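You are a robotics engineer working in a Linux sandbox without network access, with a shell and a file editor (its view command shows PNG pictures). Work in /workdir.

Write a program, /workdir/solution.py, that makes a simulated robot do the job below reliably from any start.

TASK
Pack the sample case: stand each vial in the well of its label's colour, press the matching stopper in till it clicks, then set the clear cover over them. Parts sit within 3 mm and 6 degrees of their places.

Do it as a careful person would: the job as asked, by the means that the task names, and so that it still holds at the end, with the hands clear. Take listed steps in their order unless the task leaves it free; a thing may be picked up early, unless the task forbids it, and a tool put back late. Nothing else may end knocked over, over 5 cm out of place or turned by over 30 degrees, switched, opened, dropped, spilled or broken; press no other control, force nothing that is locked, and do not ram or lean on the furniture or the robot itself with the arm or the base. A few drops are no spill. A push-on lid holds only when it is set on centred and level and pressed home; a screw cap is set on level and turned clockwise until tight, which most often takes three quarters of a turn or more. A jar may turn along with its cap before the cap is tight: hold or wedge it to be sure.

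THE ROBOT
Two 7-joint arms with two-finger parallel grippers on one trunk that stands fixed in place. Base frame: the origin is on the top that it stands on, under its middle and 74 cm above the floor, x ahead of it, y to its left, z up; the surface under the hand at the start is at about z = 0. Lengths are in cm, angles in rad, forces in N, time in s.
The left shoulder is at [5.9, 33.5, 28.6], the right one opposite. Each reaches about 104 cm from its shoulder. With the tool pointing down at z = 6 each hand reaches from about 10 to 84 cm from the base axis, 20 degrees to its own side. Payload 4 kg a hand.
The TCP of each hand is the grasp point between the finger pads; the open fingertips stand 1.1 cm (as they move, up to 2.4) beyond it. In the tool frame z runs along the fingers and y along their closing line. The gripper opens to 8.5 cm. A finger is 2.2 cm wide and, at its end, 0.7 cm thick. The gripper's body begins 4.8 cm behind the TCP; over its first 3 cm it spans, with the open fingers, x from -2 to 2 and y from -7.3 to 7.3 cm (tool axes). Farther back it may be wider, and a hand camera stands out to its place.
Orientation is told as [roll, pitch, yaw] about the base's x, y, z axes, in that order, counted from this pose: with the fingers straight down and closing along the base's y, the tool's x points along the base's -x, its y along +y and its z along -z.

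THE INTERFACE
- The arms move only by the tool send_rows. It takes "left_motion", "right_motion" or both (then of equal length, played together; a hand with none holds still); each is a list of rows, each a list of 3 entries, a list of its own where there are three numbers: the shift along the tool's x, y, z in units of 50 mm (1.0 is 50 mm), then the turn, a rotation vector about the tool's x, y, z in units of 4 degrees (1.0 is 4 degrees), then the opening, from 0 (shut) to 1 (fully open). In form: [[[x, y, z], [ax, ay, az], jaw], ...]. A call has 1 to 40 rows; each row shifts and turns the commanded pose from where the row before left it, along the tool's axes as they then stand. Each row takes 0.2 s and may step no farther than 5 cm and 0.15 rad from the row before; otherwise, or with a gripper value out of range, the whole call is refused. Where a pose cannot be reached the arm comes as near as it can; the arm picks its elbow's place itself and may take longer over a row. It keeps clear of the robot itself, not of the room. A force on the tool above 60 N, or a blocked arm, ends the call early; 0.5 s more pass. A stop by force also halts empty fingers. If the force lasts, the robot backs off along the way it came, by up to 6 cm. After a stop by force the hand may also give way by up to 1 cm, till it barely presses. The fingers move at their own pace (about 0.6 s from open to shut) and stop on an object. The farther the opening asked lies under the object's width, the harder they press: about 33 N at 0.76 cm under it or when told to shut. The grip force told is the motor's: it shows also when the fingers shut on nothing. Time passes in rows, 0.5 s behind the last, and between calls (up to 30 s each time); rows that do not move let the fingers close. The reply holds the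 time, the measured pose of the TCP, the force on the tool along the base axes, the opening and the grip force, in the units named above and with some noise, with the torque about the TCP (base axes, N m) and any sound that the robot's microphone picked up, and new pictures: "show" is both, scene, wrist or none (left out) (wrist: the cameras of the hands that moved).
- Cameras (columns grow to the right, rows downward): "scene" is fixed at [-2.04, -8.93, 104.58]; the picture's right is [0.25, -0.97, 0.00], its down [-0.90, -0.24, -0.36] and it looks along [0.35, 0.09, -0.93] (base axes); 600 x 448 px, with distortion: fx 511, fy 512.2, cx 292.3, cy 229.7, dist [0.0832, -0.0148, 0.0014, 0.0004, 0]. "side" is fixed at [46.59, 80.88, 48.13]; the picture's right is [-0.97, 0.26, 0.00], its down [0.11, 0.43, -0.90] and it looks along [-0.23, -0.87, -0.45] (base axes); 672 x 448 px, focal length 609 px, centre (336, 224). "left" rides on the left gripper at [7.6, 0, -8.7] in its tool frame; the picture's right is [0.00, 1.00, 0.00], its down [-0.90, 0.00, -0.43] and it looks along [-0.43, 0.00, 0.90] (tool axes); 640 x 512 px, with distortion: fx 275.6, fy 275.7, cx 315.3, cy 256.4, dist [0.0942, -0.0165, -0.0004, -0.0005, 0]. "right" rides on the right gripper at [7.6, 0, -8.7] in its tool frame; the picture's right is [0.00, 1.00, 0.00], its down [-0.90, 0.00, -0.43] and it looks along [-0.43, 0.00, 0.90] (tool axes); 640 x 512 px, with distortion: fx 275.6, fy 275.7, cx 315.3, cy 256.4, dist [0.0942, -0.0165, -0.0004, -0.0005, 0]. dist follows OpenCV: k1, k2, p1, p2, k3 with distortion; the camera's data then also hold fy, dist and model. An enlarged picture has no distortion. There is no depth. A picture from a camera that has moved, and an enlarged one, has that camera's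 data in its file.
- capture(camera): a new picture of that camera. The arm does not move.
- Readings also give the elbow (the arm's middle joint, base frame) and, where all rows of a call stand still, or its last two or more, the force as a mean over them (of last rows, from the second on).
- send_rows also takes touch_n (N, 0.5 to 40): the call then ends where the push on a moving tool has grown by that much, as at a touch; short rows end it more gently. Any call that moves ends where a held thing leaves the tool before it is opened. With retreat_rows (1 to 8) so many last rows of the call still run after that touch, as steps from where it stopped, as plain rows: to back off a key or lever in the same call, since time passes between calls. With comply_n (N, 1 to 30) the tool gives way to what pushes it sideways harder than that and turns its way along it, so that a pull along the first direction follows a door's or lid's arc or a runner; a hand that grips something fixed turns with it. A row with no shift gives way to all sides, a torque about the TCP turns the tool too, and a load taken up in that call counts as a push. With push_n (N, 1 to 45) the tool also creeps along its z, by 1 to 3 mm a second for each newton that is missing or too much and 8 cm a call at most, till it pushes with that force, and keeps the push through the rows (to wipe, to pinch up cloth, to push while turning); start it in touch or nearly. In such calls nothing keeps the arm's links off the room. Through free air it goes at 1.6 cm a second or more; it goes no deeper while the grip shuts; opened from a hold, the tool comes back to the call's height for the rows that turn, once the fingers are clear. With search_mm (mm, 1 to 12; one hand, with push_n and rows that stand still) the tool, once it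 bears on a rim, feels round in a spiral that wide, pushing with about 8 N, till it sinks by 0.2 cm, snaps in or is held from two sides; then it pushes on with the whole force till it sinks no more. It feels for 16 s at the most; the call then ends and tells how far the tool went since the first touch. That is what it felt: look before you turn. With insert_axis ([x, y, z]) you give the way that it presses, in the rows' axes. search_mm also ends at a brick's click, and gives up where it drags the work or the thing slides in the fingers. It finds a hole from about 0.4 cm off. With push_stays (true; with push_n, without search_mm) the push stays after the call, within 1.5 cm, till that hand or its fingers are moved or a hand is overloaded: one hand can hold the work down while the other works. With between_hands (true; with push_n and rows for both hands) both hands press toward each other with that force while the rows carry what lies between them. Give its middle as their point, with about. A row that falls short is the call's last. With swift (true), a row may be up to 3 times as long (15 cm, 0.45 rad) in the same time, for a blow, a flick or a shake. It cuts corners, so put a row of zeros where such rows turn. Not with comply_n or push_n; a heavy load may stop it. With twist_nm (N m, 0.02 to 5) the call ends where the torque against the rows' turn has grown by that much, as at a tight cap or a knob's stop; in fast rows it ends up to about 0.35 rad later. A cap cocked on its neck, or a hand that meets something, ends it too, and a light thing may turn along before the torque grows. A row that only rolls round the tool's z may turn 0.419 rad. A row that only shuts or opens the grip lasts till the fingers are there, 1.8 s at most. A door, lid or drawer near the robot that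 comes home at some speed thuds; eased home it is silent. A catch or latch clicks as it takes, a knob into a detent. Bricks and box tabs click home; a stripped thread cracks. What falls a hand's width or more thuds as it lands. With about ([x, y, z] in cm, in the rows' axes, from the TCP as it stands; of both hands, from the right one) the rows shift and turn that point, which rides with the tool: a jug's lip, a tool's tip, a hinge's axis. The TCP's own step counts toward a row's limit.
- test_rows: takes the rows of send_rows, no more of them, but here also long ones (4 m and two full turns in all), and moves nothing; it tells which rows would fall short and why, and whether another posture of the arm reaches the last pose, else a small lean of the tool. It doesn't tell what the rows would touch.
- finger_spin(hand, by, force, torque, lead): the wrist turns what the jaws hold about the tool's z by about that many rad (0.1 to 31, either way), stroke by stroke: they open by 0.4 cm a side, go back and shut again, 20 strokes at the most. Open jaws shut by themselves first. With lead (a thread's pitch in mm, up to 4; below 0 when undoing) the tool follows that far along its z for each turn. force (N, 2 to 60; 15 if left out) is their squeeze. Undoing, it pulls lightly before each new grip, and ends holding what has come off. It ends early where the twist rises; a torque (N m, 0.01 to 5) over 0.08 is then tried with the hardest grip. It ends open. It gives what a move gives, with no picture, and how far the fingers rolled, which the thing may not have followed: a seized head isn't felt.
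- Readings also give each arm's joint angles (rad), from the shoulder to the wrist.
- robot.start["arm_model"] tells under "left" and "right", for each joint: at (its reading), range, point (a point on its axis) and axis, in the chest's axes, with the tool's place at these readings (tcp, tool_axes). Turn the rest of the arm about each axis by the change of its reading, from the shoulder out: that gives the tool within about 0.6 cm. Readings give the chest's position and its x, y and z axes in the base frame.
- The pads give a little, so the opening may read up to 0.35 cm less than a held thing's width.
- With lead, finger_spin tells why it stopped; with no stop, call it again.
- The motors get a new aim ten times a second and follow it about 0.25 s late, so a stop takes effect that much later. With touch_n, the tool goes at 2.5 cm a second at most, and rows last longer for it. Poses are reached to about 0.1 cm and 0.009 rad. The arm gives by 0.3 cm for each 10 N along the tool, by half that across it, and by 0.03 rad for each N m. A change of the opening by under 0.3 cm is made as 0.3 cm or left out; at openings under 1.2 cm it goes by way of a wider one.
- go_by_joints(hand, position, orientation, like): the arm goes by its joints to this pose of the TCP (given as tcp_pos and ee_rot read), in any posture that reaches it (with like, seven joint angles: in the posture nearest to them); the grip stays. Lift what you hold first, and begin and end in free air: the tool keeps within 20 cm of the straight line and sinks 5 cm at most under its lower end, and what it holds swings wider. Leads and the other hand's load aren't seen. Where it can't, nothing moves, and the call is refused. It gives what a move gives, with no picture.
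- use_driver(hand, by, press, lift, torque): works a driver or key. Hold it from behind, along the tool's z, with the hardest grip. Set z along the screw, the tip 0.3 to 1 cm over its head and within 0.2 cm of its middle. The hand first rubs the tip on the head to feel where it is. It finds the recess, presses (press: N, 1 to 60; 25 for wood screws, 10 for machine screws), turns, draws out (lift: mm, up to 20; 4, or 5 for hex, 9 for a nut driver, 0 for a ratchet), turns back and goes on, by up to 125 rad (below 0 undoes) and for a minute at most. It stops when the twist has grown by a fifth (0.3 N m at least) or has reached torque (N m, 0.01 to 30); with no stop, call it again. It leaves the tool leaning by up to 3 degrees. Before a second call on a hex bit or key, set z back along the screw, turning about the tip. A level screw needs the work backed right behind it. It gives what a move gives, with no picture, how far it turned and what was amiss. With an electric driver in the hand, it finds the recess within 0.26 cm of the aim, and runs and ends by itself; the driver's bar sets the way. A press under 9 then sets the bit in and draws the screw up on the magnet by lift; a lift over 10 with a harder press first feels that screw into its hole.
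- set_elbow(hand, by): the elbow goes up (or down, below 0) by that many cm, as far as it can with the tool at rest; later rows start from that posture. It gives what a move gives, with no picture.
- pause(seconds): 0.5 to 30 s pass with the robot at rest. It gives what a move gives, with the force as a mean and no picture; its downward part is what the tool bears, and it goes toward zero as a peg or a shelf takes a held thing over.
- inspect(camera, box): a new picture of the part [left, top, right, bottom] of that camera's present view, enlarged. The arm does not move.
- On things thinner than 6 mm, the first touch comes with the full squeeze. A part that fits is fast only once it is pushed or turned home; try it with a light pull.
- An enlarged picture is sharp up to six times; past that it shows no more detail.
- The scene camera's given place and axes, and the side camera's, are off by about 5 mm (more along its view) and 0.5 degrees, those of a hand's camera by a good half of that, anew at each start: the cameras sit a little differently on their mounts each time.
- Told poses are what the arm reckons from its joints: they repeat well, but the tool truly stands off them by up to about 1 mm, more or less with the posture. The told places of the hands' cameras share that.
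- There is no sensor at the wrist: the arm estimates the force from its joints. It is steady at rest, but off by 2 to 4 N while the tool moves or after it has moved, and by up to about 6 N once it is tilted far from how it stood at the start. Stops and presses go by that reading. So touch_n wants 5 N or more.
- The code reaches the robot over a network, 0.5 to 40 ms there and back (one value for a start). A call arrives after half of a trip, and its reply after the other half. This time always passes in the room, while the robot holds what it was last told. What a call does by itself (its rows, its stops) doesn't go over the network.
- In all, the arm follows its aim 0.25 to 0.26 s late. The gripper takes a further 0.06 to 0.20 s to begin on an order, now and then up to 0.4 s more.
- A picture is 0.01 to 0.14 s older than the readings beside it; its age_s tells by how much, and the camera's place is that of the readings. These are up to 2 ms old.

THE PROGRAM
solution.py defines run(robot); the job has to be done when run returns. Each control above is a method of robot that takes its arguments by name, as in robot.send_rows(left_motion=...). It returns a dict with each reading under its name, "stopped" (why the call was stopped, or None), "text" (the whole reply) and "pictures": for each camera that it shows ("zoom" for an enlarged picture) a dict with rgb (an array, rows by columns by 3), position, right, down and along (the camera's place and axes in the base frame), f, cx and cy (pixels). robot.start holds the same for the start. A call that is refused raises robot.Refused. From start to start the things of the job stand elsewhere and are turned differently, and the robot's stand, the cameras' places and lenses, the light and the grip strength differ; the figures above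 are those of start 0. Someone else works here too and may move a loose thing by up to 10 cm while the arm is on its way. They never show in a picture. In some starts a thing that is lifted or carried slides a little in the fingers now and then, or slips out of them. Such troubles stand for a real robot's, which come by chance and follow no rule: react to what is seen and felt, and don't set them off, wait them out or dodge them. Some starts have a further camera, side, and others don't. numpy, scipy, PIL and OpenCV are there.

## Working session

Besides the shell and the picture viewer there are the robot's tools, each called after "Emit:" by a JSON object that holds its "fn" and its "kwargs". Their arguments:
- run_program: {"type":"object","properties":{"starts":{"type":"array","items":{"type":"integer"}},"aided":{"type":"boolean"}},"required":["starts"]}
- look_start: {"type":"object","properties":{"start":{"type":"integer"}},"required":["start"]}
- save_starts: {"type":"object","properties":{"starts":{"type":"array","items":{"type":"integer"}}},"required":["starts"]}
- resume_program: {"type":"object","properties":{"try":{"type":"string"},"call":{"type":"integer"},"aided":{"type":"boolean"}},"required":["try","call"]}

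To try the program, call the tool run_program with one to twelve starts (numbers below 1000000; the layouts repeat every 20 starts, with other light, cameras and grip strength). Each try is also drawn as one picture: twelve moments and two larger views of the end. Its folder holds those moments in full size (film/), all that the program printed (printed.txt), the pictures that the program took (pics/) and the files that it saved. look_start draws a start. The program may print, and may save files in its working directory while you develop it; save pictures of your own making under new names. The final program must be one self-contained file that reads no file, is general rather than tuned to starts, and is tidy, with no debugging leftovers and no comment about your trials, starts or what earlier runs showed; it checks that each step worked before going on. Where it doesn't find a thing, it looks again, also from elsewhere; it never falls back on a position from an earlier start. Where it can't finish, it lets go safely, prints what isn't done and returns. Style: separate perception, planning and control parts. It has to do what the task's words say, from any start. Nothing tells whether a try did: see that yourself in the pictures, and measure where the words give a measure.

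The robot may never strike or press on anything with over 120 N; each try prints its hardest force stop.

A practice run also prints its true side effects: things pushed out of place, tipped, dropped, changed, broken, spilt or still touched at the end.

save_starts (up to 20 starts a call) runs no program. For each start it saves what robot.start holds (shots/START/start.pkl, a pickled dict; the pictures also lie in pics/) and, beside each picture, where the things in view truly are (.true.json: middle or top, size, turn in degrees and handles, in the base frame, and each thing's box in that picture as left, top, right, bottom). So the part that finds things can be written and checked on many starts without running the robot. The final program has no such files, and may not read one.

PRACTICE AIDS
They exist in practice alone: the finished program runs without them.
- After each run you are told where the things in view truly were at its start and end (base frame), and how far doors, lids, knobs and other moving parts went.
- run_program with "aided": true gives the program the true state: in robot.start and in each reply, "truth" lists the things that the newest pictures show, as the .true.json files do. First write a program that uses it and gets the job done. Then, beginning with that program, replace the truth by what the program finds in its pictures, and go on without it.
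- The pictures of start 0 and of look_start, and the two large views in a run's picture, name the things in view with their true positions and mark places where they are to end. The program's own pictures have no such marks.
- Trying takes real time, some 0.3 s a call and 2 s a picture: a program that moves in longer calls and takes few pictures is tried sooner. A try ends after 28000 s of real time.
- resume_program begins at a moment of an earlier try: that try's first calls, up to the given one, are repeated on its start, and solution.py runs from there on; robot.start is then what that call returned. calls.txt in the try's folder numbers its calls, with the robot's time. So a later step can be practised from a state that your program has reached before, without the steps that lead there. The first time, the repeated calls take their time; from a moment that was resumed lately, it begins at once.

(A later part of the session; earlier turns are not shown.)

```bash
cd /workdir && cat dev/parts/00_head.py dev/parts/10_view.py
```

```text
"""Pack the sample case: vials into their wells, stoppers pressed in, the cover on top.

Lengths are in cm, angles in rad, forces in N, all in the robot's base frame unless told otherwise.
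The file has five parts: geometry, perception, planning, control and the task itself.
"""
from collections import Counter
from contextlib import suppress
from copy import copy
from dataclasses import dataclass
from functools import lru_cache, partial
from itertools import chain, islice, product

import cv2
import numpy as np
from scipy import ndimage
from scipy.optimize import least_squares, linear_sum_assignment
from scipy.spatial.transform import Rotation

# ======================================================================================
# Geometry: frames, solids, and the measures of the parts and of the robot
# ======================================================================================

UP = np.array([0.0, 0.0, 1.0])
TOOL_DOWN = np.diag([-1.0, 1.0, -1.0])

TRAY_FLOOR = 0.4
CASE_SIZE = (20.0, 10.4, 3.2)
CASE_LEDGE = 1.2                       # height of the wells' floors and of the cover's seat
WELLS = np.array([[x, y] for x in (6.9, 2.3, -2.3, -6.9) for y in (2.3, -2.3)])
RING_RADII = (1.35, 2.0)
VIAL_RADIUS, VIAL_HEIGHT = 1.2, 5.5
LABEL = (2.43, 5.0)                    # lower and upper edge, above the vial's foot
PLUG_RADIUS, PLUG_HEIGHT = 1.0, 0.8
HEAD_RADIUS, TOP_RADIUS, STOPPER_HEIGHT = 1.3, 1.185, 2.0
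COVER_SIZE = (19.8, 10.2, 7.25)
COVER_WALL = 0.25
KNOB_RADIUS, KNOB_TOP = 1.1, 9.2
HEIGHTS = {"vial": VIAL_HEIGHT, "stopper": STOPPER_HEIGHT, "cover": KNOB_TOP}
GRIP_HEIGHTS = {"vial": 4.0, "stopper": 1.4, "cover": 8.4}      # where the pads take a part, above its foot
GRIP_WIDTHS = {"vial": 2 * VIAL_RADIUS, "stopper": 2 * HEAD_RADIUS, "cover": 2 * KNOB_RADIUS}

FULL_OPENING = 8.5
WORK_OPENING = 3.6                     # to reach round a part and to let go of it
FINGERTIP = 2.4                        # beyond the TCP, at the small openings used here
UPPER_ARM, FOREARM = 42.1, 31.4
WRIST = 31.0                           # behind the TCP
CAMERA_SEAT = np.array([7.6, 0.0, -8.7])


def wrap(angle, period=2 * np.pi):
    return (angle + period / 2) % period - period / 2


def unit(vectors):
    return vectors / np.maximum(np.linalg.norm(vectors, axis=-1, keepdims=True), 1e-9)


def heading(yaw):
    return np.array([np.cos(yaw), np.sin(yaw), 0.0])


def turned(yaw, tilt=0.0):
    """Axes that are tilted about y, then turned about the vertical."""
    return Rotation.from_euler("xyz", [0.0, tilt, yaw]).as_matrix()


class Frame:
    """An origin p and axes R (as columns)."""

    def __init__(self, p, R=None):
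        self.p = np.array(p, float)
        self.R = np.eye(3) if R is None else R

    def __matmul__(self, other):
        return Frame(self.place(other.p), self.R @ other.R)

    def inverse(self):
        return Frame(-self.p @ self.R, self.R.T)

    def place(self, points):
        return np.asarray(points) @ self.R.T + self.p

    def local(self, points):
        return (np.asarray(points) - self.p) @ self.R

    @property
    def axis(self):
        return self.R[:, 2]

    @property
    def yaw(self):
        return np.arctan2(-self.R[0, 1], self.R[1, 1])


def along(axis, foot=(0, 0, 0)):
    """A frame with this z axis."""
    return Frame(foot, turned(np.arctan2(axis[1], axis[0]), np.arctan2(np.hypot(axis[0], axis[1]), axis[2])))


class Solid:
    """A box, or with round set the cylinder inside it, between two corners given in a frame."""

    def __init__(self, frame, low, high, round=False):
        self.frame = frame @ Frame((np.array(low) + high) / 2)
        self.half = np.abs(np.array(high) - low) / 2
        self.round = round

    def distance(self, points):
        local = np.abs(self.frame.local(points))
        if self.round:
            out = np.stack([np.hypot(local[..., 0], local[..., 1]), local[..., 2]], -1) - self.half[1:]
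        else:
            out = local - self.half
        return np.linalg.norm(np.maximum(out, 0), axis=-1) + np.minimum(out.max(-1), 0)

    def skin(self, spacing):
        """Points on the surface, no farther apart than spacing."""
        steps = [np.linspace(-1, 1, int(np.ceil(2 * half / spacing)) + 1) for half in self.half]
        points = np.stack(np.meshgrid(*steps), -1).reshape(-1, 3)
        points = points[np.abs(points).max(1) == 1]
        if self.round:
            points[:, :2] = unit(points[:, :2]) * np.abs(points[:, :2]).max(1, keepdims=True)
        return self.frame.place(points * self.half)


def cylinder(frame, radius, low, high):
    return Solid(frame, (-radius, -radius, low), (radius, radius, high), round=True)


def block(frame, size):
    return Solid(frame, (-size[0] / 2, -size[1] / 2, 0), (size[0] / 2, size[1] / 2, size[2]))


def part_solids(kind, frame):
    """The bulk of a part whose frame lies in the middle of its underside."""
    if kind == "vial":
        return [cylinder(frame, VIAL_RADIUS, 0, VIAL_HEIGHT)]
    if kind == "stopper":
        return [cylinder(frame, HEAD_RADIUS, PLUG_HEIGHT, STOPPER_HEIGHT),
                cylinder(frame, PLUG_RADIUS, 0, PLUG_HEIGHT)]
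    if kind == "cover":
        return [block(frame, COVER_SIZE), cylinder(frame, KNOB_RADIUS, COVER_SIZE[2], KNOB_TOP)]
    return [block(frame, CASE_SIZE)]


def finger_solids(tool, opening):
    """Pads, their backs and the links that carry them."""
    solids = []
    for side in (1, -1):
        inner = side * opening / 2
        solids += [Solid(tool, (-1.1, inner, -1.4), (1.1, inner + side * 0.7, FINGERTIP)),
                   Solid(tool, (-0.7, inner + side * 0.7, -1.6), (0.7, inner + side * 1.45, 1.8)),
                   Solid(tool, (-1.5, inner, -3.4), (1.5, inner + side * 3.3, -1.5)),
                   Solid(tool, (-1.9, inner, -5.3), (1.9, side * (5.1 + opening / 4), -3.2)),
                   Solid(tool, (-1.9, 0, -10.0), (1.9, side * 7.0, -4.7))]
    return solids


def housing_solids(tool):
    """The hand behind the fingers: body, plug, camera and wrist."""
    return [cylinder(tool, 3.8, -10.0, -4.7), cylinder(tool, 4.0, -WRIST, -10.0),
            Solid(tool, (-5.3, -2.5, -12.0), (-3.0, 2.5, -8.0)),
            Solid(tool, (3.0, -1.9, -11.5), (9.9, 1.9, -7.9)),
            Solid(tool, (3.5, -4.6, -17.0), (8.0, 4.6, -13.0))]


def stand_solids(shoulders):
    """The arms' bases, with the margin that the robot keeps from them, and the scene camera's pole."""
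    origin = Frame((0, 0, 0))
    bases = [cylinder(Frame((*xy, 0)), 5.4, 0, 34) for xy in shoulders]
    return bases + [cylinder(origin, 5.2, 0, 9), Solid(origin, (-10.5, -3.8, 7), (7.0, 3.8, 11)),
                    cylinder(Frame((0, 0, 10), turned(0.0, -0.27)), 2.4, 0, 60)]


# ======================================================================================
# Perception: parts are found by matching their outlines to a picture's edges
# ======================================================================================

def sample(image, pixels):
    """The image's values at pixels of shape (..., 2); zero outside of it."""
    flat = np.ascontiguousarray(pixels, np.float32).reshape(-1, 2)
    width = 1024
    padded = np.resize(flat, (len(flat) // width + 1, width, 2))
    values = cv2.remap(image, padded, None, cv2.INTER_LINEAR)
    return values.reshape(-1, *image.shape[2:])[:len(flat)].reshape(pixels.shape[:-1] + image.shape[2:])


class View:
    """One picture without lens distortion, with its camera's frame and its edges."""

    def __init__(self, picture, scale=1.0):
        self.K = np.array([[picture["f"], 0, picture["cx"]],
                           [0, picture.get("fy", picture["f"]), picture["cy"]], [0, 0, 1.0]])
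        self.K = np.array([[scale, 0, (scale - 1) / 2], [0, scale, (scale - 1) / 2], [0, 0, 1]]) @ self.K
        self.camera = Frame(picture["position"], np.array([picture[k] for k in ("right", "down", "along")]).T)
        self.rgb = cv2.resize(np.float32(picture["rgb"]), None, fx=scale, fy=scale, interpolation=cv2.INTER_AREA)
        self.clear = np.ones(self.rgb.shape[:2], np.float32)
        if picture.get("dist") is not None:
            self.rgb, self.clear = (cv2.undistort(image, self.K, np.array(picture["dist"], float))
                                    for image in (self.rgb, self.clear))
        self.clear = cv2.erode((self.clear > 0.99).astype(np.float32), np.ones((5, 5)), borderValue=0)
        self.white = np.full(3, 200.0)
        self._find_edges()

    def _find_edges(self):
        """Gradients of each colour channel, and the edges' direction as a doubled angle."""
        tone = cv2.GaussianBlur(np.sqrt(self.rgb + 4), (0, 0), 0.7)
        self.gx, self.gy = (cv2.Sobel(tone, cv2.CV_32F, dx, 1 - dx, scale=1 / 8) for dx in (1, 0))
        xx, yy, xy = (self.gx ** 2).sum(2), (self.gy ** 2).sum(2), (self.gx * self.gy).sum(2)
        self.grain = max(float(np.sqrt(np.median(xx + yy))), 0.01)
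        field = np.dstack([xx - yy, 2 * xy, xx + yy])
        field = cv2.GaussianBlur(field, (0, 0), 0.6)
        self.directions = field[..., :2] / (field[..., 2:] + (2.5 * self.grain) ** 2)
        light = np.dstack([self.gx.sum(2), self.gy.sum(2)])
        self.faint_edges = light / (np.linalg.norm(light, axis=2, keepdims=True) + 2 * self.grain)

    def project(self, points):
        q = self.camera.local(points) @ self.K.T
        return np.where(q[..., 2:] > 1, q[..., :2] / np.maximum(q[..., 2:], 1), -1e3)

    def project_edges(self, points, tangents):
        """Pixels and unit normals of points on curves."""
        pixels = self.project(points)
        step = tangents @ (self.camera.R @ self.K.T)
        along = unit(step[..., :2] - pixels * step[..., 2:])
        return pixels, np.stack([-along[..., 1], along[..., 0]], -1)

    def on_plane(self, pixels, height):
        rays = np.insert(pixels, 2, 1.0, axis=-1) @ np.linalg.inv(self.K).T @ self.camera.R.T
        return self.camera.p + rays * (height - self.camera.p[2]) / np.minimum(rays[..., 2:], -1e-3)

    def without(self, solids, margin=2, above=0.0):
        """The same view with what the solids cover blanked. What is lower than above may show in front of them."""
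        covered = np.zeros(self.clear.shape, np.uint8)
        for solid in solids:
            points = np.maximum(solid.skin(max(solid.half.max() / 4, 0.5)), (-np.inf, -np.inf, above))
            q = self.camera.local(points) @ self.K.T
            q = q[q[:, 2] > 0.5]
            if len(q) > 2:
                pixels = np.clip(q[:, :2] / q[:, 2:], -2e4, 2e4)
                cv2.fillConvexPoly(covered, cv2.convexHull(np.round(pixels).astype(np.int32)), 1)
        view = copy(self)
        view.clear = self.clear * (cv2.dilate(covered, np.ones((2 * margin + 1,) * 2, np.uint8)) == 0)
        return view

    def sees(self, points):
        return sample(self.clear, self.project(points)) > 0.5

    def match(self, points, tangents, least_share=0.75):
        """How well edges run along each outline, from -1 to 1; it counts less if little of it is in sight."""
        pixels, normals = self.project_edges(points, tangents)
        found, clear = sample(self.directions, pixels), sample(self.clear, pixels)
        nx, ny = normals[..., 0], normals[..., 1]
        agreement = found[..., 0] * (nx * nx - ny * ny) + found[..., 1] * 2 * nx * ny
        return (agreement * clear).mean(-1) / np.maximum(clear.mean(-1), least_share)

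    def nearest_edges(self, pixels, normals, reach):
        """For each pixel, the distance along its normal to the best edge within reach, and a weight."""
        offsets = np.linspace(-reach, reach, 2 * int(max(2 * reach, 4)) + 1)
        line = pixels[:, None] + offsets[:, None] * normals[:, None]
        gx, gy = sample(self.gx, line), sample(self.gy, line)
        nx, ny = normals[:, 0, None, None], normals[:, 1, None, None]
        across = np.linalg.norm(gx * nx + gy * ny, axis=-1)
        along = np.linalg.norm(gy * nx - gx * ny, axis=-1)
        left, middle, right = across[:, :-2], across[:, 1:-1], across[:, 2:]
        peaks = (middle >= left) & (middle > right) & (middle > 1.5 * along[:, 1:-1])
        peaks &= sample(self.clear, line[:, 1:-1]) > 0.99
        best = np.argmax(peaks * np.sqrt(middle) * np.exp(-(offsets[1:-1] / reach) ** 2), axis=1)
        left, middle, right, found = (a[np.arange(len(best)), best] for a in (left, middle, right, peaks))
        between = 0.5 * (left - right) / np.minimum(left - 2 * middle + right, -1e-9)
        distance = offsets[best + 1] + found * between * (offsets[1] - offsets[0])
        return distance, found * middle ** 2 / (middle ** 2 + (3 * self.grain) ** 2)

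    def is_bare(self, places, radius):
        """Whether the surface round each place shows no edge."""
        strength = cv2.dilate(np.sqrt((self.gx ** 2 + self.gy ** 2).sum(2)), np.ones((5, 5)))
        pixels = self.project(level_circles(places, np.linspace(0.5, radius, 4), 40)[0])
        return ((sample(strength, pixels) < 0.45) & (sample(self.clear, pixels) > 0.99)).all(-1)

    def colour(self, points):
        """The typical colour at the points that are in sight, as a share of white."""
        seen = self.sees(points)
        if seen.mean() < 0.3:
            return None
        return np.median(sample(self.rgb, self.project(points[seen])), axis=0) / self.white


def fit(outlines, start, spread, reaches=(4.0, 2.5, 1.5)):
    """Move parameters till the outlines lie on edges.

    outlines(parameters) lists (view, points, tangents); spread tells how far each parameter
    is expected to lie from its start; reaches are the pixel distances searched, round by round.
    """
    start, spread = np.array(start, float), np.array(spread, float)

    def pixels_at(scaled):
        return np.concatenate([view.project(points) for view, points, _ in outlines(start + scaled * spread)])

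    scaled, nudges = np.zeros(len(start)), np.eye(len(start))
    for reach in np.repeat(reaches, 2):
        found = []
        for view, points, tangents in outlines(start + scaled * spread):
            pixels, normals = view.project_edges(points, tangents)
            found.append((pixels, normals, *view.nearest_edges(pixels, normals, reach)))
        pixels, normals, miss, trust = (np.concatenate(column) for column in zip(*found))
        slope = np.stack([((pixels_at(scaled + 0.01 * n) - pixels) * normals).sum(1) / 0.01 for n in nudges], 1)
        step = np.zeros(len(start))
        for _ in range(4):
            weight = trust / (1 + ((miss - slope @ step) / (reach / 3)) ** 2) ** 2 / (reach / 1.5) ** 2
            step = np.linalg.solve(slope.T @ (slope * weight[:, None]) + nudges, slope.T @ (weight * miss) - scaled)
        scaled += step
    return start + scaled * spread


def circle(centres, radius, u, v, angles):
    """Points and tangents at these angles of circles in the planes of u and v."""
    cos, sin = np.cos(angles)[..., None], np.sin(angles)[..., None]
    u, v = u[..., None, :], v[..., None, :]
    points = centres[..., None, :] + radius * (cos * u + sin * v)
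    return points, np.broadcast_to(cos * v - sin * u, points.shape)


def joined(curves):
    return tuple(np.concatenate(column, axis=-2) for column in zip(*curves))


def full_turn(count):
    return (np.arange(count) + 0.5) * 2 * np.pi / count


def level_circles(centres, radii, count):
    return joined([circle(centres, radius, *np.eye(3)[:2], full_turn(count)) for radius in radii])


def ground_grid(view, centre, height, spacing, reach):
    """A level grid round centre, and which of its points are in sight and within reach of it."""
    steps = np.arange(-reach, reach, spacing)
    x, y = np.meshgrid(centre[0] + steps, centre[1] + steps, indexing="ij")
    grid = np.dstack([x, y, np.full(x.shape, height)])
    return grid, view.sees(grid) & (np.hypot(steps[:, None], steps) < reach)


def match_many(view, outline, places):
    """The match of outline(places), worked out in portions."""
    portions = np.array_split(places, len(places) // 4000 + 1)
    return np.concatenate([view.match(*outline(portion)) for portion in portions if len(portion)] + [[]])


# -------------------------------------------------------------------------------------- the case

def case_frame(x, y, yaw):
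    return Frame((x, y, 0), turned(yaw))


def well_centres(case, height=CASE_SIZE[2]):
    return case.place(np.insert(WELLS, 2, height, axis=1))


def flat(outline):
    return tuple(a.reshape(-1, 3) for a in outline)


def case_outline(case):
    return flat(level_circles(well_centres(case), RING_RADII[1:], 32))


def stopper_tops(contents):
    return np.array([frame.place(STOPPER_HEIGHT * UP) for kind, frame in contents if kind == "stopper"]).reshape(-1, 3)


def refine_case(view, case, contents=()):
    """Fit the case by its rings and its stoppers' tops; gives it and its match.

    contents lists the kind of each packed part and its frame in the case.
    """
    rings = view.without([solid for kind, frame in contents for solid in part_solids(kind, case @ frame)], 1)
    tops = stopper_tops(contents)

    def outlines(q):
        marks = [(rings, *case_outline(case_frame(*q)))]
        if len(tops):
            marks.append((view, *flat(level_circles(case_frame(*q).place(tops), (TOP_RADIUS,), 32))))
        return marks

    found = fit(outlines, (*case.p[:2], case.yaw), (1.0, 1.0, 0.1))
    agreement, in_sight = np.sum([(seen.match(points, tangents, least_share=1.0) * len(points), seen.sees(points).sum())
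                                  for seen, points, tangents in outlines(found)], axis=0)
    return case_frame(*found), agreement / max(in_sight, 50)


def search_case(view, reach, yaw_near=0.0, contents=()):
    """The best place for the case within reach of the camera, and its match."""
    spacing = 0.25
    marks = [(CASE_SIZE[2], RING_RADII, WELLS)]
    marks += [(tops[0, 2], (TOP_RADIUS,), tops[:, :2]) for tops in [stopper_tops(contents)] if len(tops)]
    maps = []
    for height, radii, places in marks:
        grid, seen = ground_grid(view, view.camera.p, height, spacing, reach)
        scores = np.zeros(seen.shape, np.float32)
        scores[seen] = match_many(view, lambda centres: level_circles(centres, radii, 12), grid[seen])
        maps.append((cv2.GaussianBlur(np.maximum(scores, 0) ** 2 - 0.04 * seen, (0, 0), 0.7), places))
    best = (-1.0, None)
    for yaw in yaw_near + np.arange(-np.pi / 2, np.pi / 2, 0.03):
        total = sum(np.roll(scores, -shift, axis=(0, 1)) for scores, places in maps
                    for shift in np.round(places @ turned(yaw)[:2, :2].T / spacing).astype(int))
        if total.max() > best[0]:
            best = (total.max(), case_frame(*grid.reshape(-1, 3)[total.argmax(), :2], yaw))
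    return refine_case(view, best[1], contents)


def ring_colours(view, case):
    return [view.colour(level_circles(centre, (1.55, 1.8), 16)[0]) for centre in well_centres(case)]


def mount_error(numbers):
    """A camera's true frame in its told frame, from a shift and a rotation vector."""
    return Frame(numbers[:3], Rotation.from_rotvec(numbers[3:]).as_matrix())


def calibrate(views, cases):
    """Find a hand camera's mount error and the case together, from where each view puts the case."""
    def as_told(view, q):
        return view.camera @ (view.camera @ mount_error(q[3:])).inverse()

    def misses(q):
        return np.concatenate([q[3:] / spread[3:]] + [
            np.ravel(view.project(as_told(view, q).place(well_centres(case_frame(*q[:3]))))
                     - view.project(well_centres(case))) for view, case in zip(views, cases)])

    def outlines(q):
        points, tangents = case_outline(case_frame(*q[:3]))
        return [(view, as_told(view, q).place(points), tangents) for view in views]

    spread = np.array((1.0, 1.0, 0.1) + (0.3,) * 3 + (0.005,) * 3)
    rough = least_squares(misses, (*cases[0].p[:2], cases[0].yaw) + (0,) * 6).x
    found = fit(outlines, rough, spread, (4.0, 3.0, 2.0, 1.5))
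    return mount_error(found[3:]), case_frame(*found[:3])
```

```bash
cd /workdir && cat dev/parts/30_plan.py
```

```text
# ======================================================================================
# Planning: what stands where, and which poses and routes keep clear of it
# ======================================================================================

CRUISE_FLOOR = 10.4       # while travelling, hand and load stay above this: higher than any part stands
TRAY_RIM = 1.15           # and the fingertips go no lower than this, where they can help it
WALL_GAP = 17.0           # no wall is this near to where the parts have been laid out
STRAY_GAP = 2.8           # nor this near to a part that has strayed
ELBOW_ROOM = 4.0          # the elbow keeps this far within the bounds, as it strays in a turn
LONGEST_ROW, WIDEST_TURN = 4.4, 0.135

TABLE = np.array([(x, y, STOPPER_HEIGHT) for x in np.arange(-8, 61, 3.0) for y in np.arange(-75, 76, 3.0)])
KINDS = {"vial": COLOURS, "stopper": COLOURS, "cover": ("clear",)}       # in the order of packing


@dataclass(eq=False)
class Part:
    kind: str
    frame: Frame              # where it is; for a part in the hand, where it was taken from
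    evidence: list            # its colour misfits in each look at it
    colour: str = "clear"
    clicked: bool = False

    def __str__(self):
        return f"{self.colour} {self.kind}"

    @property
    def fallen(self):
        return self.kind != "cover" and self.frame.axis[2] < 0.97

    @property
    def misfits(self):
        return np.median(np.minimum(self.evidence, 30.0), axis=0)


class Scene:
    """What is known of the case and its parts."""

    def __init__(self, shoulders, hands):
        self.stand = stand_solids([shoulder[:2] for shoulder in shoulders])
        self.case = None
        self.wells = None
        self.loose, self.packed = [], []
        self.attempts = Counter()                                  # by each part's name
        self.grasps = []                                           # those that have been tried
        self.bare = np.zeros(len(TABLE), bool)                     # where the table has been seen to be flat
        self.bounds = np.array([(-7.0, -55.0), (59.0, 55.0)])      # where a hand is clear of the walls
        self.widen(hands, 8.0)

    def widen(self, places, margin):
        places = np.array(places).reshape(-1, 3)[:, :2]
        corners = np.concatenate([self.bounds, places - margin, places + margin])
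        self.bounds = np.array([corners.min(0), corners.max(0)])

    def add(self, part, wall_gap):
        self.loose.append(part)
        self.widen([part.frame.p], wall_gap)

    def wanted(self, kind):
        """The colours of this kind that are not packed yet."""
        return [c for c in KINDS[kind] if not any((part.kind, part.colour) == (kind, c) for part in self.packed)]

    def named(self, kind):
        """Share out the wanted colours among the loose parts of a kind; gives those that got one that fits."""
        parts, colours = [part for part in self.loose if part.kind == kind], self.wanted(kind)
        if kind == "cover" or not parts:
            return parts[:len(colours)]
        misfits = np.array([part.misfits[[COLOURS.index(colour) for colour in colours]] for part in parts])
        named = []
        for row, column in zip(*linear_sum_assignment(misfits)):
            parts[row].colour = colours[column]
            named += [parts[row]] * bool(misfits[row, column] < 2 * WRONG_COLOUR)
        return named

    def unfound(self, kind):
        """The colours of this kind that are neither packed nor known to stand about."""
        found = [part.colour for part in self.named(kind)]
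        return [colour for colour in self.wanted(kind) if colour not in found]

    def forget_unnamed(self, kind):
        named = self.named(kind)
        self.loose = [part for part in self.loose if part.kind != kind or part in named]

    def ready_for(self, part):
        """Whether all is packed that has to go in before this part."""
        if part.kind == "cover":
            return not self.wanted("stopper")
        return part.kind == "vial" or part.colour not in self.wanted("vial")

    def times_tried(self, grasp):
        return sum(np.linalg.norm(grasp.p - old.p) < 2 and np.trace(grasp.R.T @ old.R) > 2.8 for old in self.grasps)

    def seat(self, part):
        """The part's frame when it is packed."""
        if part.kind == "cover":
            return raised(self.case, CASE_LEDGE)
        height = CASE_LEDGE + (VIAL_HEIGHT - PLUG_HEIGHT if part.kind == "stopper" else 0.0)
        return Frame(well_centres(self.case, height)[self.wells[part.colour]])

    def contents(self):
        return [(part.kind, self.case.inverse() @ part.frame) for part in self.packed if part.kind != "cover"]

    def move_case(self, case):
        self.case = case
        for part in self.packed:
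            part.frame = self.seat(part)

    def case_solids(self):
        """The case with all that is packed."""
        return [] if self.case is None else part_solids("case", self.case) + solids_of(self.packed)

    def floor(self, places):
        """The height of what a fallen part would rest on at these places."""
        height = np.full(places.shape[:-1], TRAY_FLOOR / 2)
        tops = [(self.case, CASE_SIZE)] + [(part.frame, COVER_SIZE) for part in self.loose if part.kind == "cover"]
        for frame, size in tops:
            height[(np.abs(frame.local(places)[..., :2]) < np.array(size[:2]) / 2).all(-1)] = frame.p[2] + size[2]
        return height

    def behind_stand(self, view):
        """The view with the robot's stand blanked."""
        return view.without(self.stand, above=STOPPER_HEIGHT + 0.8)

    def space(self, but=None, further=()):
        loose = solids_of(part for part in self.loose if part is not but)
        return Space(self.stand + self.case_solids() + loose + list(further), self.bounds)


def solids_of(parts):
    return [solid for part in parts for solid in part_solids(part.kind, part.frame)]


def tool_frame(position, yaw, tilt=0.0):
    return Frame(position, turned(yaw, tilt) @ TOOL_DOWN)


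def tilt_of(tool):
    return np.arctan2(-tool.axis @ heading(tool.yaw), -tool.axis[2])


def raised(frame, by):
    return Frame(frame.p + by * UP, frame.R)


def straight(start, goal, step=3.0):
    """Frames along the straight way from start to goal."""
    turn = Rotation.from_matrix(goal.R @ start.R.T).as_rotvec()
    count = int(max(np.linalg.norm(goal.p - start.p) / step, np.linalg.norm(turn) / WIDEST_TURN)) + 1
    return [Frame(start.p + share * (goal.p - start.p), Rotation.from_rotvec(share * turn).as_matrix() @ start.R)
            for share in np.linspace(0, 1, count + 1)[1:]]


@lru_cache(maxsize=None)
def hand_skin(opening):
    """Points on the hand, in the tool's frame."""
    tool = Frame((0, 0, 0))
    solids = finger_solids(tool, opening) + housing_solids(tool)
    return np.concatenate([solid.skin(np.clip(solid.half.max() / 2, 0.75, 2.4)) for solid in solids])


def part_skin(kind, frame):
    return np.concatenate([solid.skin(0.9) for solid in part_solids(kind, frame)])


class Space:
    """The room that is left for one hand."""

    def __init__(self, solids, bounds):
        self.solids = solids
        self.low, self.high = bounds

    def leeway(self, point):
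        """How far a point is within the bounds."""
        return min(*(point[:2] - self.low), *(self.high - point[:2]))

    def clearance(self, tool, skin):
        """The least distance from these points of the tool to anything, up to 3 cm."""
        points = tool.place(skin)
        low, high = points.min(0), points.max(0)
        least = min(3.0, self.leeway(low), self.leeway(high))
        for solid in self.solids:
            gap = np.linalg.norm(solid.frame.p - np.clip(solid.frame.p, low, high)) - np.linalg.norm(solid.half)
            if gap < least:
                least = min(least, solid.distance(points).min())
        return least

    def in_sight(self, eye, point):
        ray = point + np.arange(2.0, 14.0, 0.7)[:, None] * unit(eye - point)
        return all(solid.distance(ray).min() > 0.7 for solid in self.solids)


class Reach:
    """One arm's workspace, told by the wrist's bearing and distance from the shoulder.

    The twist is the tool's yaw less that bearing; the last joint is in mid-range at a twist of pi.
    """

    def __init__(self, shoulder):
        self.shoulder = np.array(shoulder, float)

    def bearing(self, point):
        return np.arctan2(point[1] - self.shoulder[1], point[0] - self.shoulder[0])

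    def polar(self, tool, twist_near=np.pi):
        wrist = tool.p - WRIST * tool.axis
        bearing = self.bearing(wrist)
        twist = twist_near + wrap(tool.yaw - bearing - twist_near)
        return np.array([bearing, np.linalg.norm((wrist - self.shoulder)[:2]), tool.p[2], twist, tilt_of(tool)])

    def tool(self, bearing, distance, height, twist, tilt):
        tool = tool_frame((0, 0, 0), bearing + twist, tilt)
        position = self.shoulder + distance * heading(bearing) + WRIST * tool.axis
        return Frame((*position[:2], height), tool.R)

    def elbow(self, tool):
        """Where the elbow is when it is at its highest."""
        wrist = tool.p - WRIST * tool.axis - self.shoulder
        stretch = np.linalg.norm(wrist)
        inner = (UPPER_ARM ** 2 + stretch ** 2 - FOREARM ** 2) / (2 * UPPER_ARM * stretch)
        lean = np.arccos(wrist[2] / stretch) - np.arccos(min(inner, 1.0))
        return self.shoulder + UPPER_ARM * (np.sin(lean) * unit(wrist * (1, 1, 0)) + np.cos(lean) * UP)

    def holds(self, tool):
        bearing, distance, _, twist, _ = self.polar(tool)
        wrist = tool.p - WRIST * tool.axis
        return (abs(bearing) < 2.2 and distance > 20 and 25.3 < np.linalg.norm(wrist - self.shoulder) < 69
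                and abs(twist - np.pi) < 2.35 and unit(wrist - self.elbow(tool)) @ tool.axis > np.cos(2.05))

    def arc(self, start, end):
        """Frames from one set of polar values to another, spaced as widely as rows may be."""
        frames = [self.tool(*q) for q in np.linspace(start, end, 9)]
        steps = [a.inverse() @ b for a, b in zip(frames, frames[1:])]
        rows = max(max(np.linalg.norm(step.p) / LONGEST_ROW, Rotation.from_matrix(step.R).magnitude() / WIDEST_TURN)
                   for step in steps)
        return [self.tool(*q) for q in np.linspace(start, end, int(8 * rows) + 2)[1:]]

    def stages(self, start, path):
        """Cuts a path into slices that fit into a call and twist the hand little: the elbow strays as it twists."""
        twists = np.unwrap([self.polar(frame)[3] for frame in [start] + path])
        first = 0
        for last in range(1, len(path) + 1):
            twisted = abs(twists[last] - twists[first]) > 1.2 and abs(twists[-1] - twists[last]) > 0.3
            if twisted or last in (first + 40, len(path)):
                yield slice(first, last)
                first = last

    def routes(self, start, twist, goal, skin, space):
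        """Clear ways up, round the shoulder and down to the goal: the plain and low ones first.

        A way that is not plain does its swing, its stretch or its twist before or after the rest.
        """
        sag = max(-(skin @ frame.R[2]).min() for frame in (start, goal))
        lowest = max(CRUISE_FLOOR + sag, min(start.p[2], goal.p[2]))
        needed = min(0.8, space.clearance(start, skin) - 0.1, space.clearance(goal, skin) - 0.1)
        elbow_room = min(ELBOW_ROOM, space.leeway(self.elbow(start)) - 1.0)
        for swing, stretch, turn in sorted(product((0.5, 0, 1), repeat=3), key=lambda shares: -shares.count(0.5)):
            for level in lowest + np.array([0.0, 2.0, 5.0, 11.0]):
                first, last = (raised(frame, max(level - frame.p[2], 0.0)) for frame in (start, goal))
                ends = self.polar(first, twist), self.polar(last)
                via = ends[0] + (ends[1] - ends[0]) * (swing, stretch, 0.5, turn, turn)
                middle = [self.arc(*ends)] if swing == stretch == turn else [self.arc(ends[0], via), self.arc(via, ends[1])]
                legs = [straight(start, first), *middle, straight(last, goal)]
                if all(space.clearance(frame, skin) > needed and space.leeway(self.elbow(frame)) > elbow_room
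                       for leg in legs for frame in leg):
                    yield [frame for leg in legs for frame in (leg + leg[-1:] if len(leg) > 1 else leg)]
                    break


YAWS = np.arange(0, 2 * np.pi, np.pi / 18)


def grasp_pose(part, yaw, tilt):
    """The tool's frame with the pads on the part."""
    if part.fallen:
        return pickup_pose(part, yaw, tilt)
    point = part.frame.place(GRIP_HEIGHTS[part.kind] * UP)
    depth = {"vial": 1.0, "stopper": 0.35, "cover": 0.6}[part.kind]
    if part.kind == "stopper":
        point[2] = max(TRAY_RIM + 0.5 * abs(np.sin(tilt)), part.frame.p[2] + PLUG_HEIGHT + 0.2) + depth
    tool = tool_frame(point, yaw, tilt)
    return Frame(point - (FINGERTIP - depth) * tool.axis, tool.R)


def pickup_pose(part, yaw, tilt):
    """The same for a fallen part: the fingertips' lower corner goes down beside it, nearly to the table."""
    level = Frame(part.frame.place(GRIP_HEIGHTS[part.kind] * UP), turned(yaw))
    skin = level.local(part_skin(part.kind, part.frame))
    depth = min(1.05, -skin[:, 2].min() - 0.2)
    back = min(1.1 * np.cos(tilt), 0.5 * depth / max(abs(np.tan(tilt)), 1e-3))
    side = -1.0 if tilt < 0 else 1.0
    corner = level.place((side * back, (skin[:, 1].min() + skin[:, 1].max()) / 2, -depth))
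    return tool_frame(corner, yaw, tilt) @ Frame((1.1 * side, 0.0, -FINGERTIP))


def opening_for(part, yaw):
    """How far the fingers open to reach round a part."""
    width = np.ptp(part_skin(part.kind, part.frame) @ turned(yaw)[:, 1]) if part.fallen else 0.0
    return max(WORK_OPENING, round(width + 0.9, 1))


def grip_between(tool, part):
    """The grip that the pads give on a part; one that stands is centred by them."""
    grip = tool.inverse() @ part.frame
    return grip if part.fallen else Frame(grip.p * (1, 0, 1), grip.R)


def seating_pose(seat, grip, yaw):
    """The tool's frame that stands the held part at the seat, turned to this yaw."""
    return Frame(seat.p, turned(yaw)) @ grip.inverse()


def resting_tilt(grip):
    """The tool's best tilt for setting a held part down, and about how many right angles it then is from upright.

    A part is let go near one of its steady postures: on its foot, on its side or on its head.
    """
    tilts = np.arange(-0.62, 0.96, 0.02)
    leans = np.arccos(np.clip(grip.axis[0] * np.sin(tilts) - grip.axis[2] * np.cos(tilts), -1, 1))
    turns = np.interp(leans, (0, 0.25, 0.5, 1.0, 1.57, 1.85, 2.3, 2.85, np.pi),
                      (0, 0.25, 1.6, 1.1, 1.0, 1.2, 2.4, 2.1, 2.0)) + 0.1 * np.abs(tilts)
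    return tilts[turns.argmin()], turns.min()


def rank_poses(poses, reach, twist, space, extra_cost, opening=WORK_OPENING):
    """The poses that the arm reaches with its hand clear, the best first, each with its cost."""
    ranked, skin = [], hand_skin(opening)
    for tool in filter(reach.holds, poses):
        clearance = min(space.clearance(tool, skin), tool.place(skin[skin[:, 2] < -3])[:, 2].min() - TRAY_RIM)
        leeway = space.leeway(reach.elbow(tool)) - ELBOW_ROOM
        if clearance > 0.05 and leeway > 0:
            new_twist = reach.polar(tool)[3]
            cost = 4 * max(0.9 - clearance, 0) + 0.15 * max(8 - leeway, 0)
            cost += 0.1 * abs(new_twist - twist) + 0.05 * (new_twist - np.pi) ** 2
            ranked.append((cost + extra_cost(tool), tool))
    return by_cost(ranked)


def by_cost(entries):
    return sorted(entries, key=lambda entry: entry[0])


def rank_grasps(part, reach, twist, space):
    """Ways to take a part: straight from above if there is room, else with the tool leaning."""
    if part.fallen:
        return rank_pickups(part, reach, twist, space)
    ranked = []
    for lean in (0.0, 0.15, 0.3, 0.45, 0.6, 0.75):
        if ranked and ranked[0][0] < 5 * lean + 0.5:
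            break
        yaws = part.frame.yaw + np.arange(4) * np.pi / 2 if part.kind == "cover" else YAWS
        poses = [grasp_pose(part, yaw, tilt) for yaw in yaws for tilt in {lean, -lean}]
        ranked = by_cost(ranked + rank_poses(poses, reach, twist, space, lambda tool: 5 * lean))
    return ranked


def rank_pickups(part, reach, twist, space):
    """Ways to take a fallen part: a tool that leans toward its top can turn it up, any other can move it."""
    def work_left(tool):
        return 3.0 * resting_tilt(grip_between(tool, part))[1] + 0.5 * (tilt_of(tool) < -0.3)

    turns = np.arange(4) * np.pi / 2 if part.kind == "vial" else YAWS[::3]
    ranked = []
    for yaw in np.arctan2(part.frame.axis[1], part.frame.axis[0]) + turns:
        poses = [pickup_pose(part, yaw, tilt) for tilt in (0.95, 0.8, 0.55, 0.25, 0.0, -0.25, -0.45, -0.62)]
        ranked += rank_poses(poses, reach, twist, space, work_left, opening_for(part, yaw))
    return by_cost(ranked)


def rank_restings(part, grip, spots, reach, twist, space):
    """Ways to set a held part down at a free spot, as far upright as can be and handy to take again."""
    def crampedness(spot):
        outlying = max(abs(spot[0] - 34) - 8, 0) + max(abs(spot[1]) - 32, 0)
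        room = space.clearance(Frame(spot), level_circles(UP, (2.0, 4.5, 7.0), 16)[0])
        return 0.2 * outlying - 0.6 * room + 0.03 * np.linalg.norm(spot - part.frame.p)

    def handiness(tool):
        return min([20.0] + [cost for cost, _ in rank_grasps(Part(part.kind, tool @ grip, []), reach, twist, space)])

    free = [spot for spot in spots * (1, 1, 0) if space.clearance(Frame(spot), level_circles(UP, (2, 4), 12)[0]) > 1.2]
    tilt, poses = resting_tilt(grip)[0], []
    held = tool_frame((0, 0, 0), 0.0, tilt) @ grip
    base = np.append(held.place(MIDDLES[part.kind] * UP)[:2], part_skin(part.kind, held)[:, 2].min())
    for spot, yaw in product(sorted(free, key=crampedness)[:36:3], YAWS[::3]):
        poses.append(tool_frame(spot + TRAY_FLOOR * UP - turned(yaw) @ base, yaw, tilt))
    ranked = rank_poses(poses, reach, twist, space, lambda tool: crampedness(tool.p * (1, 1, 0)), FULL_OPENING)
    return by_cost((cost + handiness(tool), tool) for cost, tool in ranked[:24])


def rank_seatings(kind, seat, grip, case, reach, twist, space):
    """Ways to seat the held part; those are better that bring the camera over the case."""
    def poor_view(tool):
        return 0.06 * np.linalg.norm((tool.place(CAMERA_SEAT) - case.p)[:2])

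    yaws = seat.yaw + np.array([0, np.pi]) if kind == "cover" else YAWS
    return rank_poses([seating_pose(seat, grip, yaw) for yaw in yaws], reach, twist, space, poor_view)


def rank_presses(top, reach, twist, space):
    """Ways to set the shut fingertips on a point."""
    return rank_poses([tool_frame(top + FINGERTIP * UP, yaw) for yaw in YAWS], reach, twist, space, lambda tool: 0.0)


def viewpoints(reach, target, twist, height, slant=0.25):
    """Poses that show the target from a camera at this height, those nearest to this twist first."""
    for tilt, change in product((0.0, -0.25, -0.5), (0.0, 0.4, -0.4, 0.8, -0.8)):
        yaw = reach.bearing(target) + twist + change
        eye = np.append(target[:2], height) - height * np.tan(max(slant, 0.25 - 0.8 * tilt)) * heading(yaw)
        tool = tool_frame(eye, yaw, tilt)
        tool = Frame(eye - tool.R @ CAMERA_SEAT, tool.R)
        if reach.holds(tool):
            yield tool


def lookouts(reach):
    """Poses all over an arm's workspace from which to look at the table."""
    grid = product(np.arange(-1.9, 2.0, 0.32), (26.5, 36, 47), (21.0,), np.linspace(0.9, 5.4, 7), (0.0, -0.45))
    return [tool for tool in (reach.tool(*q) for q in grid) if reach.holds(tool)]


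def slants_in(view):
    """How slantwise a view shows each point of TABLE; not a number where it doesn't show well."""
    rays = view.camera.p - TABLE
    slants = rays[:, :2] / rays[:, 2:]
    shows = view.sees(level_circles(TABLE, (1.5,), 4)[0]).all(1) & (np.linalg.norm(slants, axis=1) < 1.05)
    return np.where(shows[:, None], slants, np.nan)


class Search:
    """Keeps account of the sides from which the table round a focus has been seen."""

    def __init__(self, focus, spread):
        self.worth = self._round(focus, spread)
        self.seen = []

    @staticmethod
    def _round(place, spread):
        return np.exp(-0.5 * (np.linalg.norm(TABLE[:, :2] - place[:2], axis=1) / spread) ** 2)

    def _fresh(self, slants):
        fresh = np.isfinite(slants[..., 0])
        for seen in self.seen:
            fresh &= ~(np.linalg.norm(slants - seen, axis=-1) < 0.4)
        return fresh

    def note(self, view):
        slants = slants_in(view)
        self.worth = self.worth * np.where(self._fresh(slants), 0.45, 1.0)
        self.seen.append(slants)

    def gains(self, slants, leads):
        """What views with these slants are worth; more if they show the places where something was sighted."""
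        return self._fresh(slants) @ sum((4 * self._round(lead, 2.0) for lead in leads), self.worth)
```

```bash
cd /workdir && cat dev/parts/40_control.py
```

```text
# ======================================================================================
# Control: the arms, their grippers and their cameras
# ======================================================================================

TOUCH = 8.0               # N: ends a guarded move


class Setback(Exception):
    """A step did not go as planned."""


class NoWay(Setback):
    """An arm cannot get to where it should, and has not set out."""


class Rig:
    """The robot and its latest readings."""

    def __init__(self, robot):
        self.robot = robot
        self.readings = robot.start
        self.arms = {side: Arm(self, side) for side in ("left", "right")}

    def move(self, control, **orders):
        try:
            self.readings = getattr(self.robot, control)(**orders)
        except self.robot.Refused as refusal:
            raise Setback(f"a move was refused ({refusal})") from refusal
        return self.readings

    def other(self, arm):
        return self.arms["right" if arm.side == "left" else "left"]


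class Arm:
    """One arm. Every move starts from the measured pose, so that errors don't add up."""

    def __init__(self, rig, side):
        self.rig, self.side = rig, side
        self.sign = 1 if side == "left" else -1
        start = rig.robot.start
        self.reach = Reach(np.add(start["arm_model"][side]["point"][0], start["chest position"]) * (1, 1, 0)
                           + start["chest position"][2] * UP)
        self.jaw = self.opening
        self.mount = Frame((0, 0, 0))
        self.white = None
        self.parked = False
        self.load, self.grip = None, None
        self.first_view = View(start["pictures"][side]).without(finger_solids(self.tool, FULL_OPENING))
        self.camera_seat = self.tool.inverse() @ self.first_view.camera

    def _reading(self, name):
        return self.rig.readings[f"{self.side}_{name}"]

    @property
    def tool(self):
        axes = Rotation.from_euler("xyz", self._reading("ee_rot")).as_matrix() @ TOOL_DOWN
        return Frame(self._reading("tcp_pos"), axes)

    @property
    def opening(self):
        return self._reading("opening")

    @property
    def twist(self):
        return self.reach.polar(self.tool, np.pi - self.sign * self._reading("joint angles")[6])[3]

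    @property
    def holds_something(self):
        return self.jaw == 0 and self.opening > 1.5

    def grips(self, kind):
        """Whether the fingers have shut on the width of a standing part."""
        return -0.4 < self.opening - GRIP_WIDTHS[kind] < 0.25

    def solids(self):
        return finger_solids(self.tool, self.opening) + housing_solids(self.tool)

    def skin(self):
        """Points on the hand and its load, in the tool's frame."""
        hand = hand_skin(round(max(self.opening, self.jaw), 1))
        return hand if self.load is None else np.concatenate([hand, part_skin(self.load.kind, self.grip)])

    def _rows(self, path):
        rows, jaw = [], float(np.clip(self.jaw / FULL_OPENING, 0, 1))
        for before, after in zip([self.tool] + path, path):
            step = before.inverse() @ after
            turn = Rotation.from_matrix(step.R).as_rotvec(degrees=True)
            rows.append([(step.p / 5).tolist(), (turn / 4).tolist(), jaw])
        return rows

    def _send(self, rows, **options):
        self.parked = False
        return self.rig.move("send_rows", **{f"{self.side}_motion": rows}, **options)

    def can_follow(self, path):
        sparse = [path[i] for i in np.unique(np.linspace(0, len(path) - 1, 40).round().astype(int))]
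        try:
            reply = self.rig.robot.test_rows(**{f"{self.side}_motion": self._rows(sparse)})
        except self.rig.robot.Refused:
            return False
        return not any("fall short" in key for key in reply)

    def follow(self, path):
        """Move through free air. The last step is kept short, so that the arm arrives exactly."""
        before, goal = ([self.tool] + path)[-2:]
        near = straight(goal, before, 0.3)[0] if np.linalg.norm(goal.p - before.p) > 0.4 else goal
        path = path[:-1] + [near, goal, goal]
        rows = self._rows(path)
        for stage in self.reach.stages(self.tool, path):
            if self._send(rows[stage])["stopped"]:
                raise Setback(f"the {self.side} arm was stopped on its way")
            self.mind_elbow()
        if np.linalg.norm(self.tool.p - goal.p) > 2.0:
            raise Setback(f"the {self.side} arm fell short")

    def rise(self, by):
        if by > 0.2:
            self.follow(straight(self.tool, raised(self.tool, by), 2.0))

    def mind_elbow(self):
        """Bring the elbow back over the line from shoulder to wrist, if it has strayed from it."""
        if abs(self._reading("joint angles")[2]) > 0.45:
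            print("  elbow", self.side, self._reading("joint angles"), self._reading("elbow"), self.tool.p)  # dev
            with suppress(Setback):
                self.rig.move("set_elbow", hand=self.side, by=30)
            print("     ->", self.side, self._reading("joint angles"), self._reading("elbow"), self.tool.p)  # dev

    def lower(self, goal):
        """Line up above the goal, then go straight down to it or to a touch. Tells how far above it the hand ends."""
        above = raised(goal, max(self.tool.p[2] - goal.p[2] - 0.3, 0.0))
        rows = self._rows(straight(self.tool, above, 0.5) + straight(above, goal, 0.5))
        for first in range(0, len(rows), 40):
            if self._send(rows[first:first + 40], touch_n=TOUCH)["stopped"]:
                break
        return self.tool.p[2] - goal.p[2]

    def set_jaw(self, opening):
        self.jaw = opening
        self._send(self._rows([self.tool] * 3))

    def release(self):
        self.set_jaw(max(WORK_OPENING, self.opening + 0.9))

    def push(self, force, search_mm=None):
        """Press straight down with this force; with search_mm, feel round for the way in first. Tells of a click."""
        options = {"search_mm": search_mm} if search_mm else {}
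        if abs(tilt_of(self.tool)) > 0.05:
            options["insert_axis"] = (-UP @ self.tool.R).tolist()
        heard = str(self._send(self._rows([self.tool] * 5), push_n=force, **options).get("heard"))
        return "snap" in heard or "click" in heard

    def unload(self):
        """Note that the part leaves the hand, and where."""
        if self.load is not None:
            self.load.frame = self.tool @ self.grip
        self.load = None

    def _view(self, picture, scale=1.0):
        view = View(picture, scale)
        view.camera = view.camera @ self.mount
        if self.white is not None:
            view.white = self.white
        return view

    def foresee(self, pose):
        """A view that tells what would be in sight from a pose."""
        view = copy(self.first_view)
        view.camera = pose @ self.camera_seat
        return view

    def look(self):
        """A view from the hand's camera, with both hands blanked."""
        view = self._view(self.rig.robot.capture(camera=self.side)["pictures"][self.side])
        return view.without(finger_solids(self.tool, self.opening) + self.rig.other(self).solids())

    def look_closely(self, point):
        """An enlarged view of a point, shrunk again to lessen the grain."""
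        middle = np.clip(self.foresee(self.tool).project(point), (76, 61), (563, 450)).round()
        reply = self.rig.robot.inspect(camera=self.side, box=[int(v) for v in (*(middle - (75, 60)), *(middle + (75, 60)))])
        return self._view(reply["pictures"]["zoom"], 0.42).without(finger_solids(self.tool, self.opening))

    def look_at_fingers(self):
        """An enlarged view of what lies between the fingers."""
        reply = self.rig.robot.inspect(camera=self.side, box=[225, 215, 405, 359])
        return self._view(reply["pictures"]["zoom"]).without(finger_solids(self.tool, self.opening + 0.1), 1)


class Pilot:
    """Takes the hands from place to place, one at a time and clear of all that is known."""

    def __init__(self, rig, scene):
        self.rig, self.scene = rig, scene

    def travel(self, arm, poses, hover=0.0):
        """Go to the first of the poses that the arm can get to, or to this height above it; gives that pose."""
        self.park(self.rig.other(arm))
        return self._travel(arm, poses, hover)

    def park(self, arm):
        if not arm.parked:
            spot = (42.0, 42.0 * arm.sign, 28.0)
            twists = sorted((np.pi, np.pi + 0.9, np.pi - 0.9), key=lambda twist: abs(twist - arm.twist))
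            self._travel(arm, [tool_frame(spot, arm.reach.bearing(spot) + twist) for twist in twists], 0.0)
            arm.parked = True

    def _travel(self, arm, poses, hover):
        space = self.scene.space(further=self.rig.other(arm).solids())
        arm.mind_elbow()
        skin = arm.skin()
        clear = (pose for pose in poses if space.clearance(raised(pose, hover), skin) > 0.05)
        for pose in islice(clear, 12):
            goal = raised(pose, hover)
            for path in islice(arm.reach.routes(arm.tool, arm.twist, goal, skin, space), 2):
                if arm.can_follow(path + straight(goal, pose)):
                    arm.follow(path)
                    return pose
        raise NoWay(f"the {arm.side} arm found no way")

    def look_from(self, arm, poses, closely_at=None):
        if arm.load is None:
            arm.jaw = FULL_OPENING
        self.travel(arm, poses)
        return self.scene.behind_stand(arm.look() if closely_at is None else arm.look_closely(closely_at))

    def look_at(self, arm, target, twist, height):
        return self.look_from(arm, viewpoints(arm.reach, target, twist, height))
```

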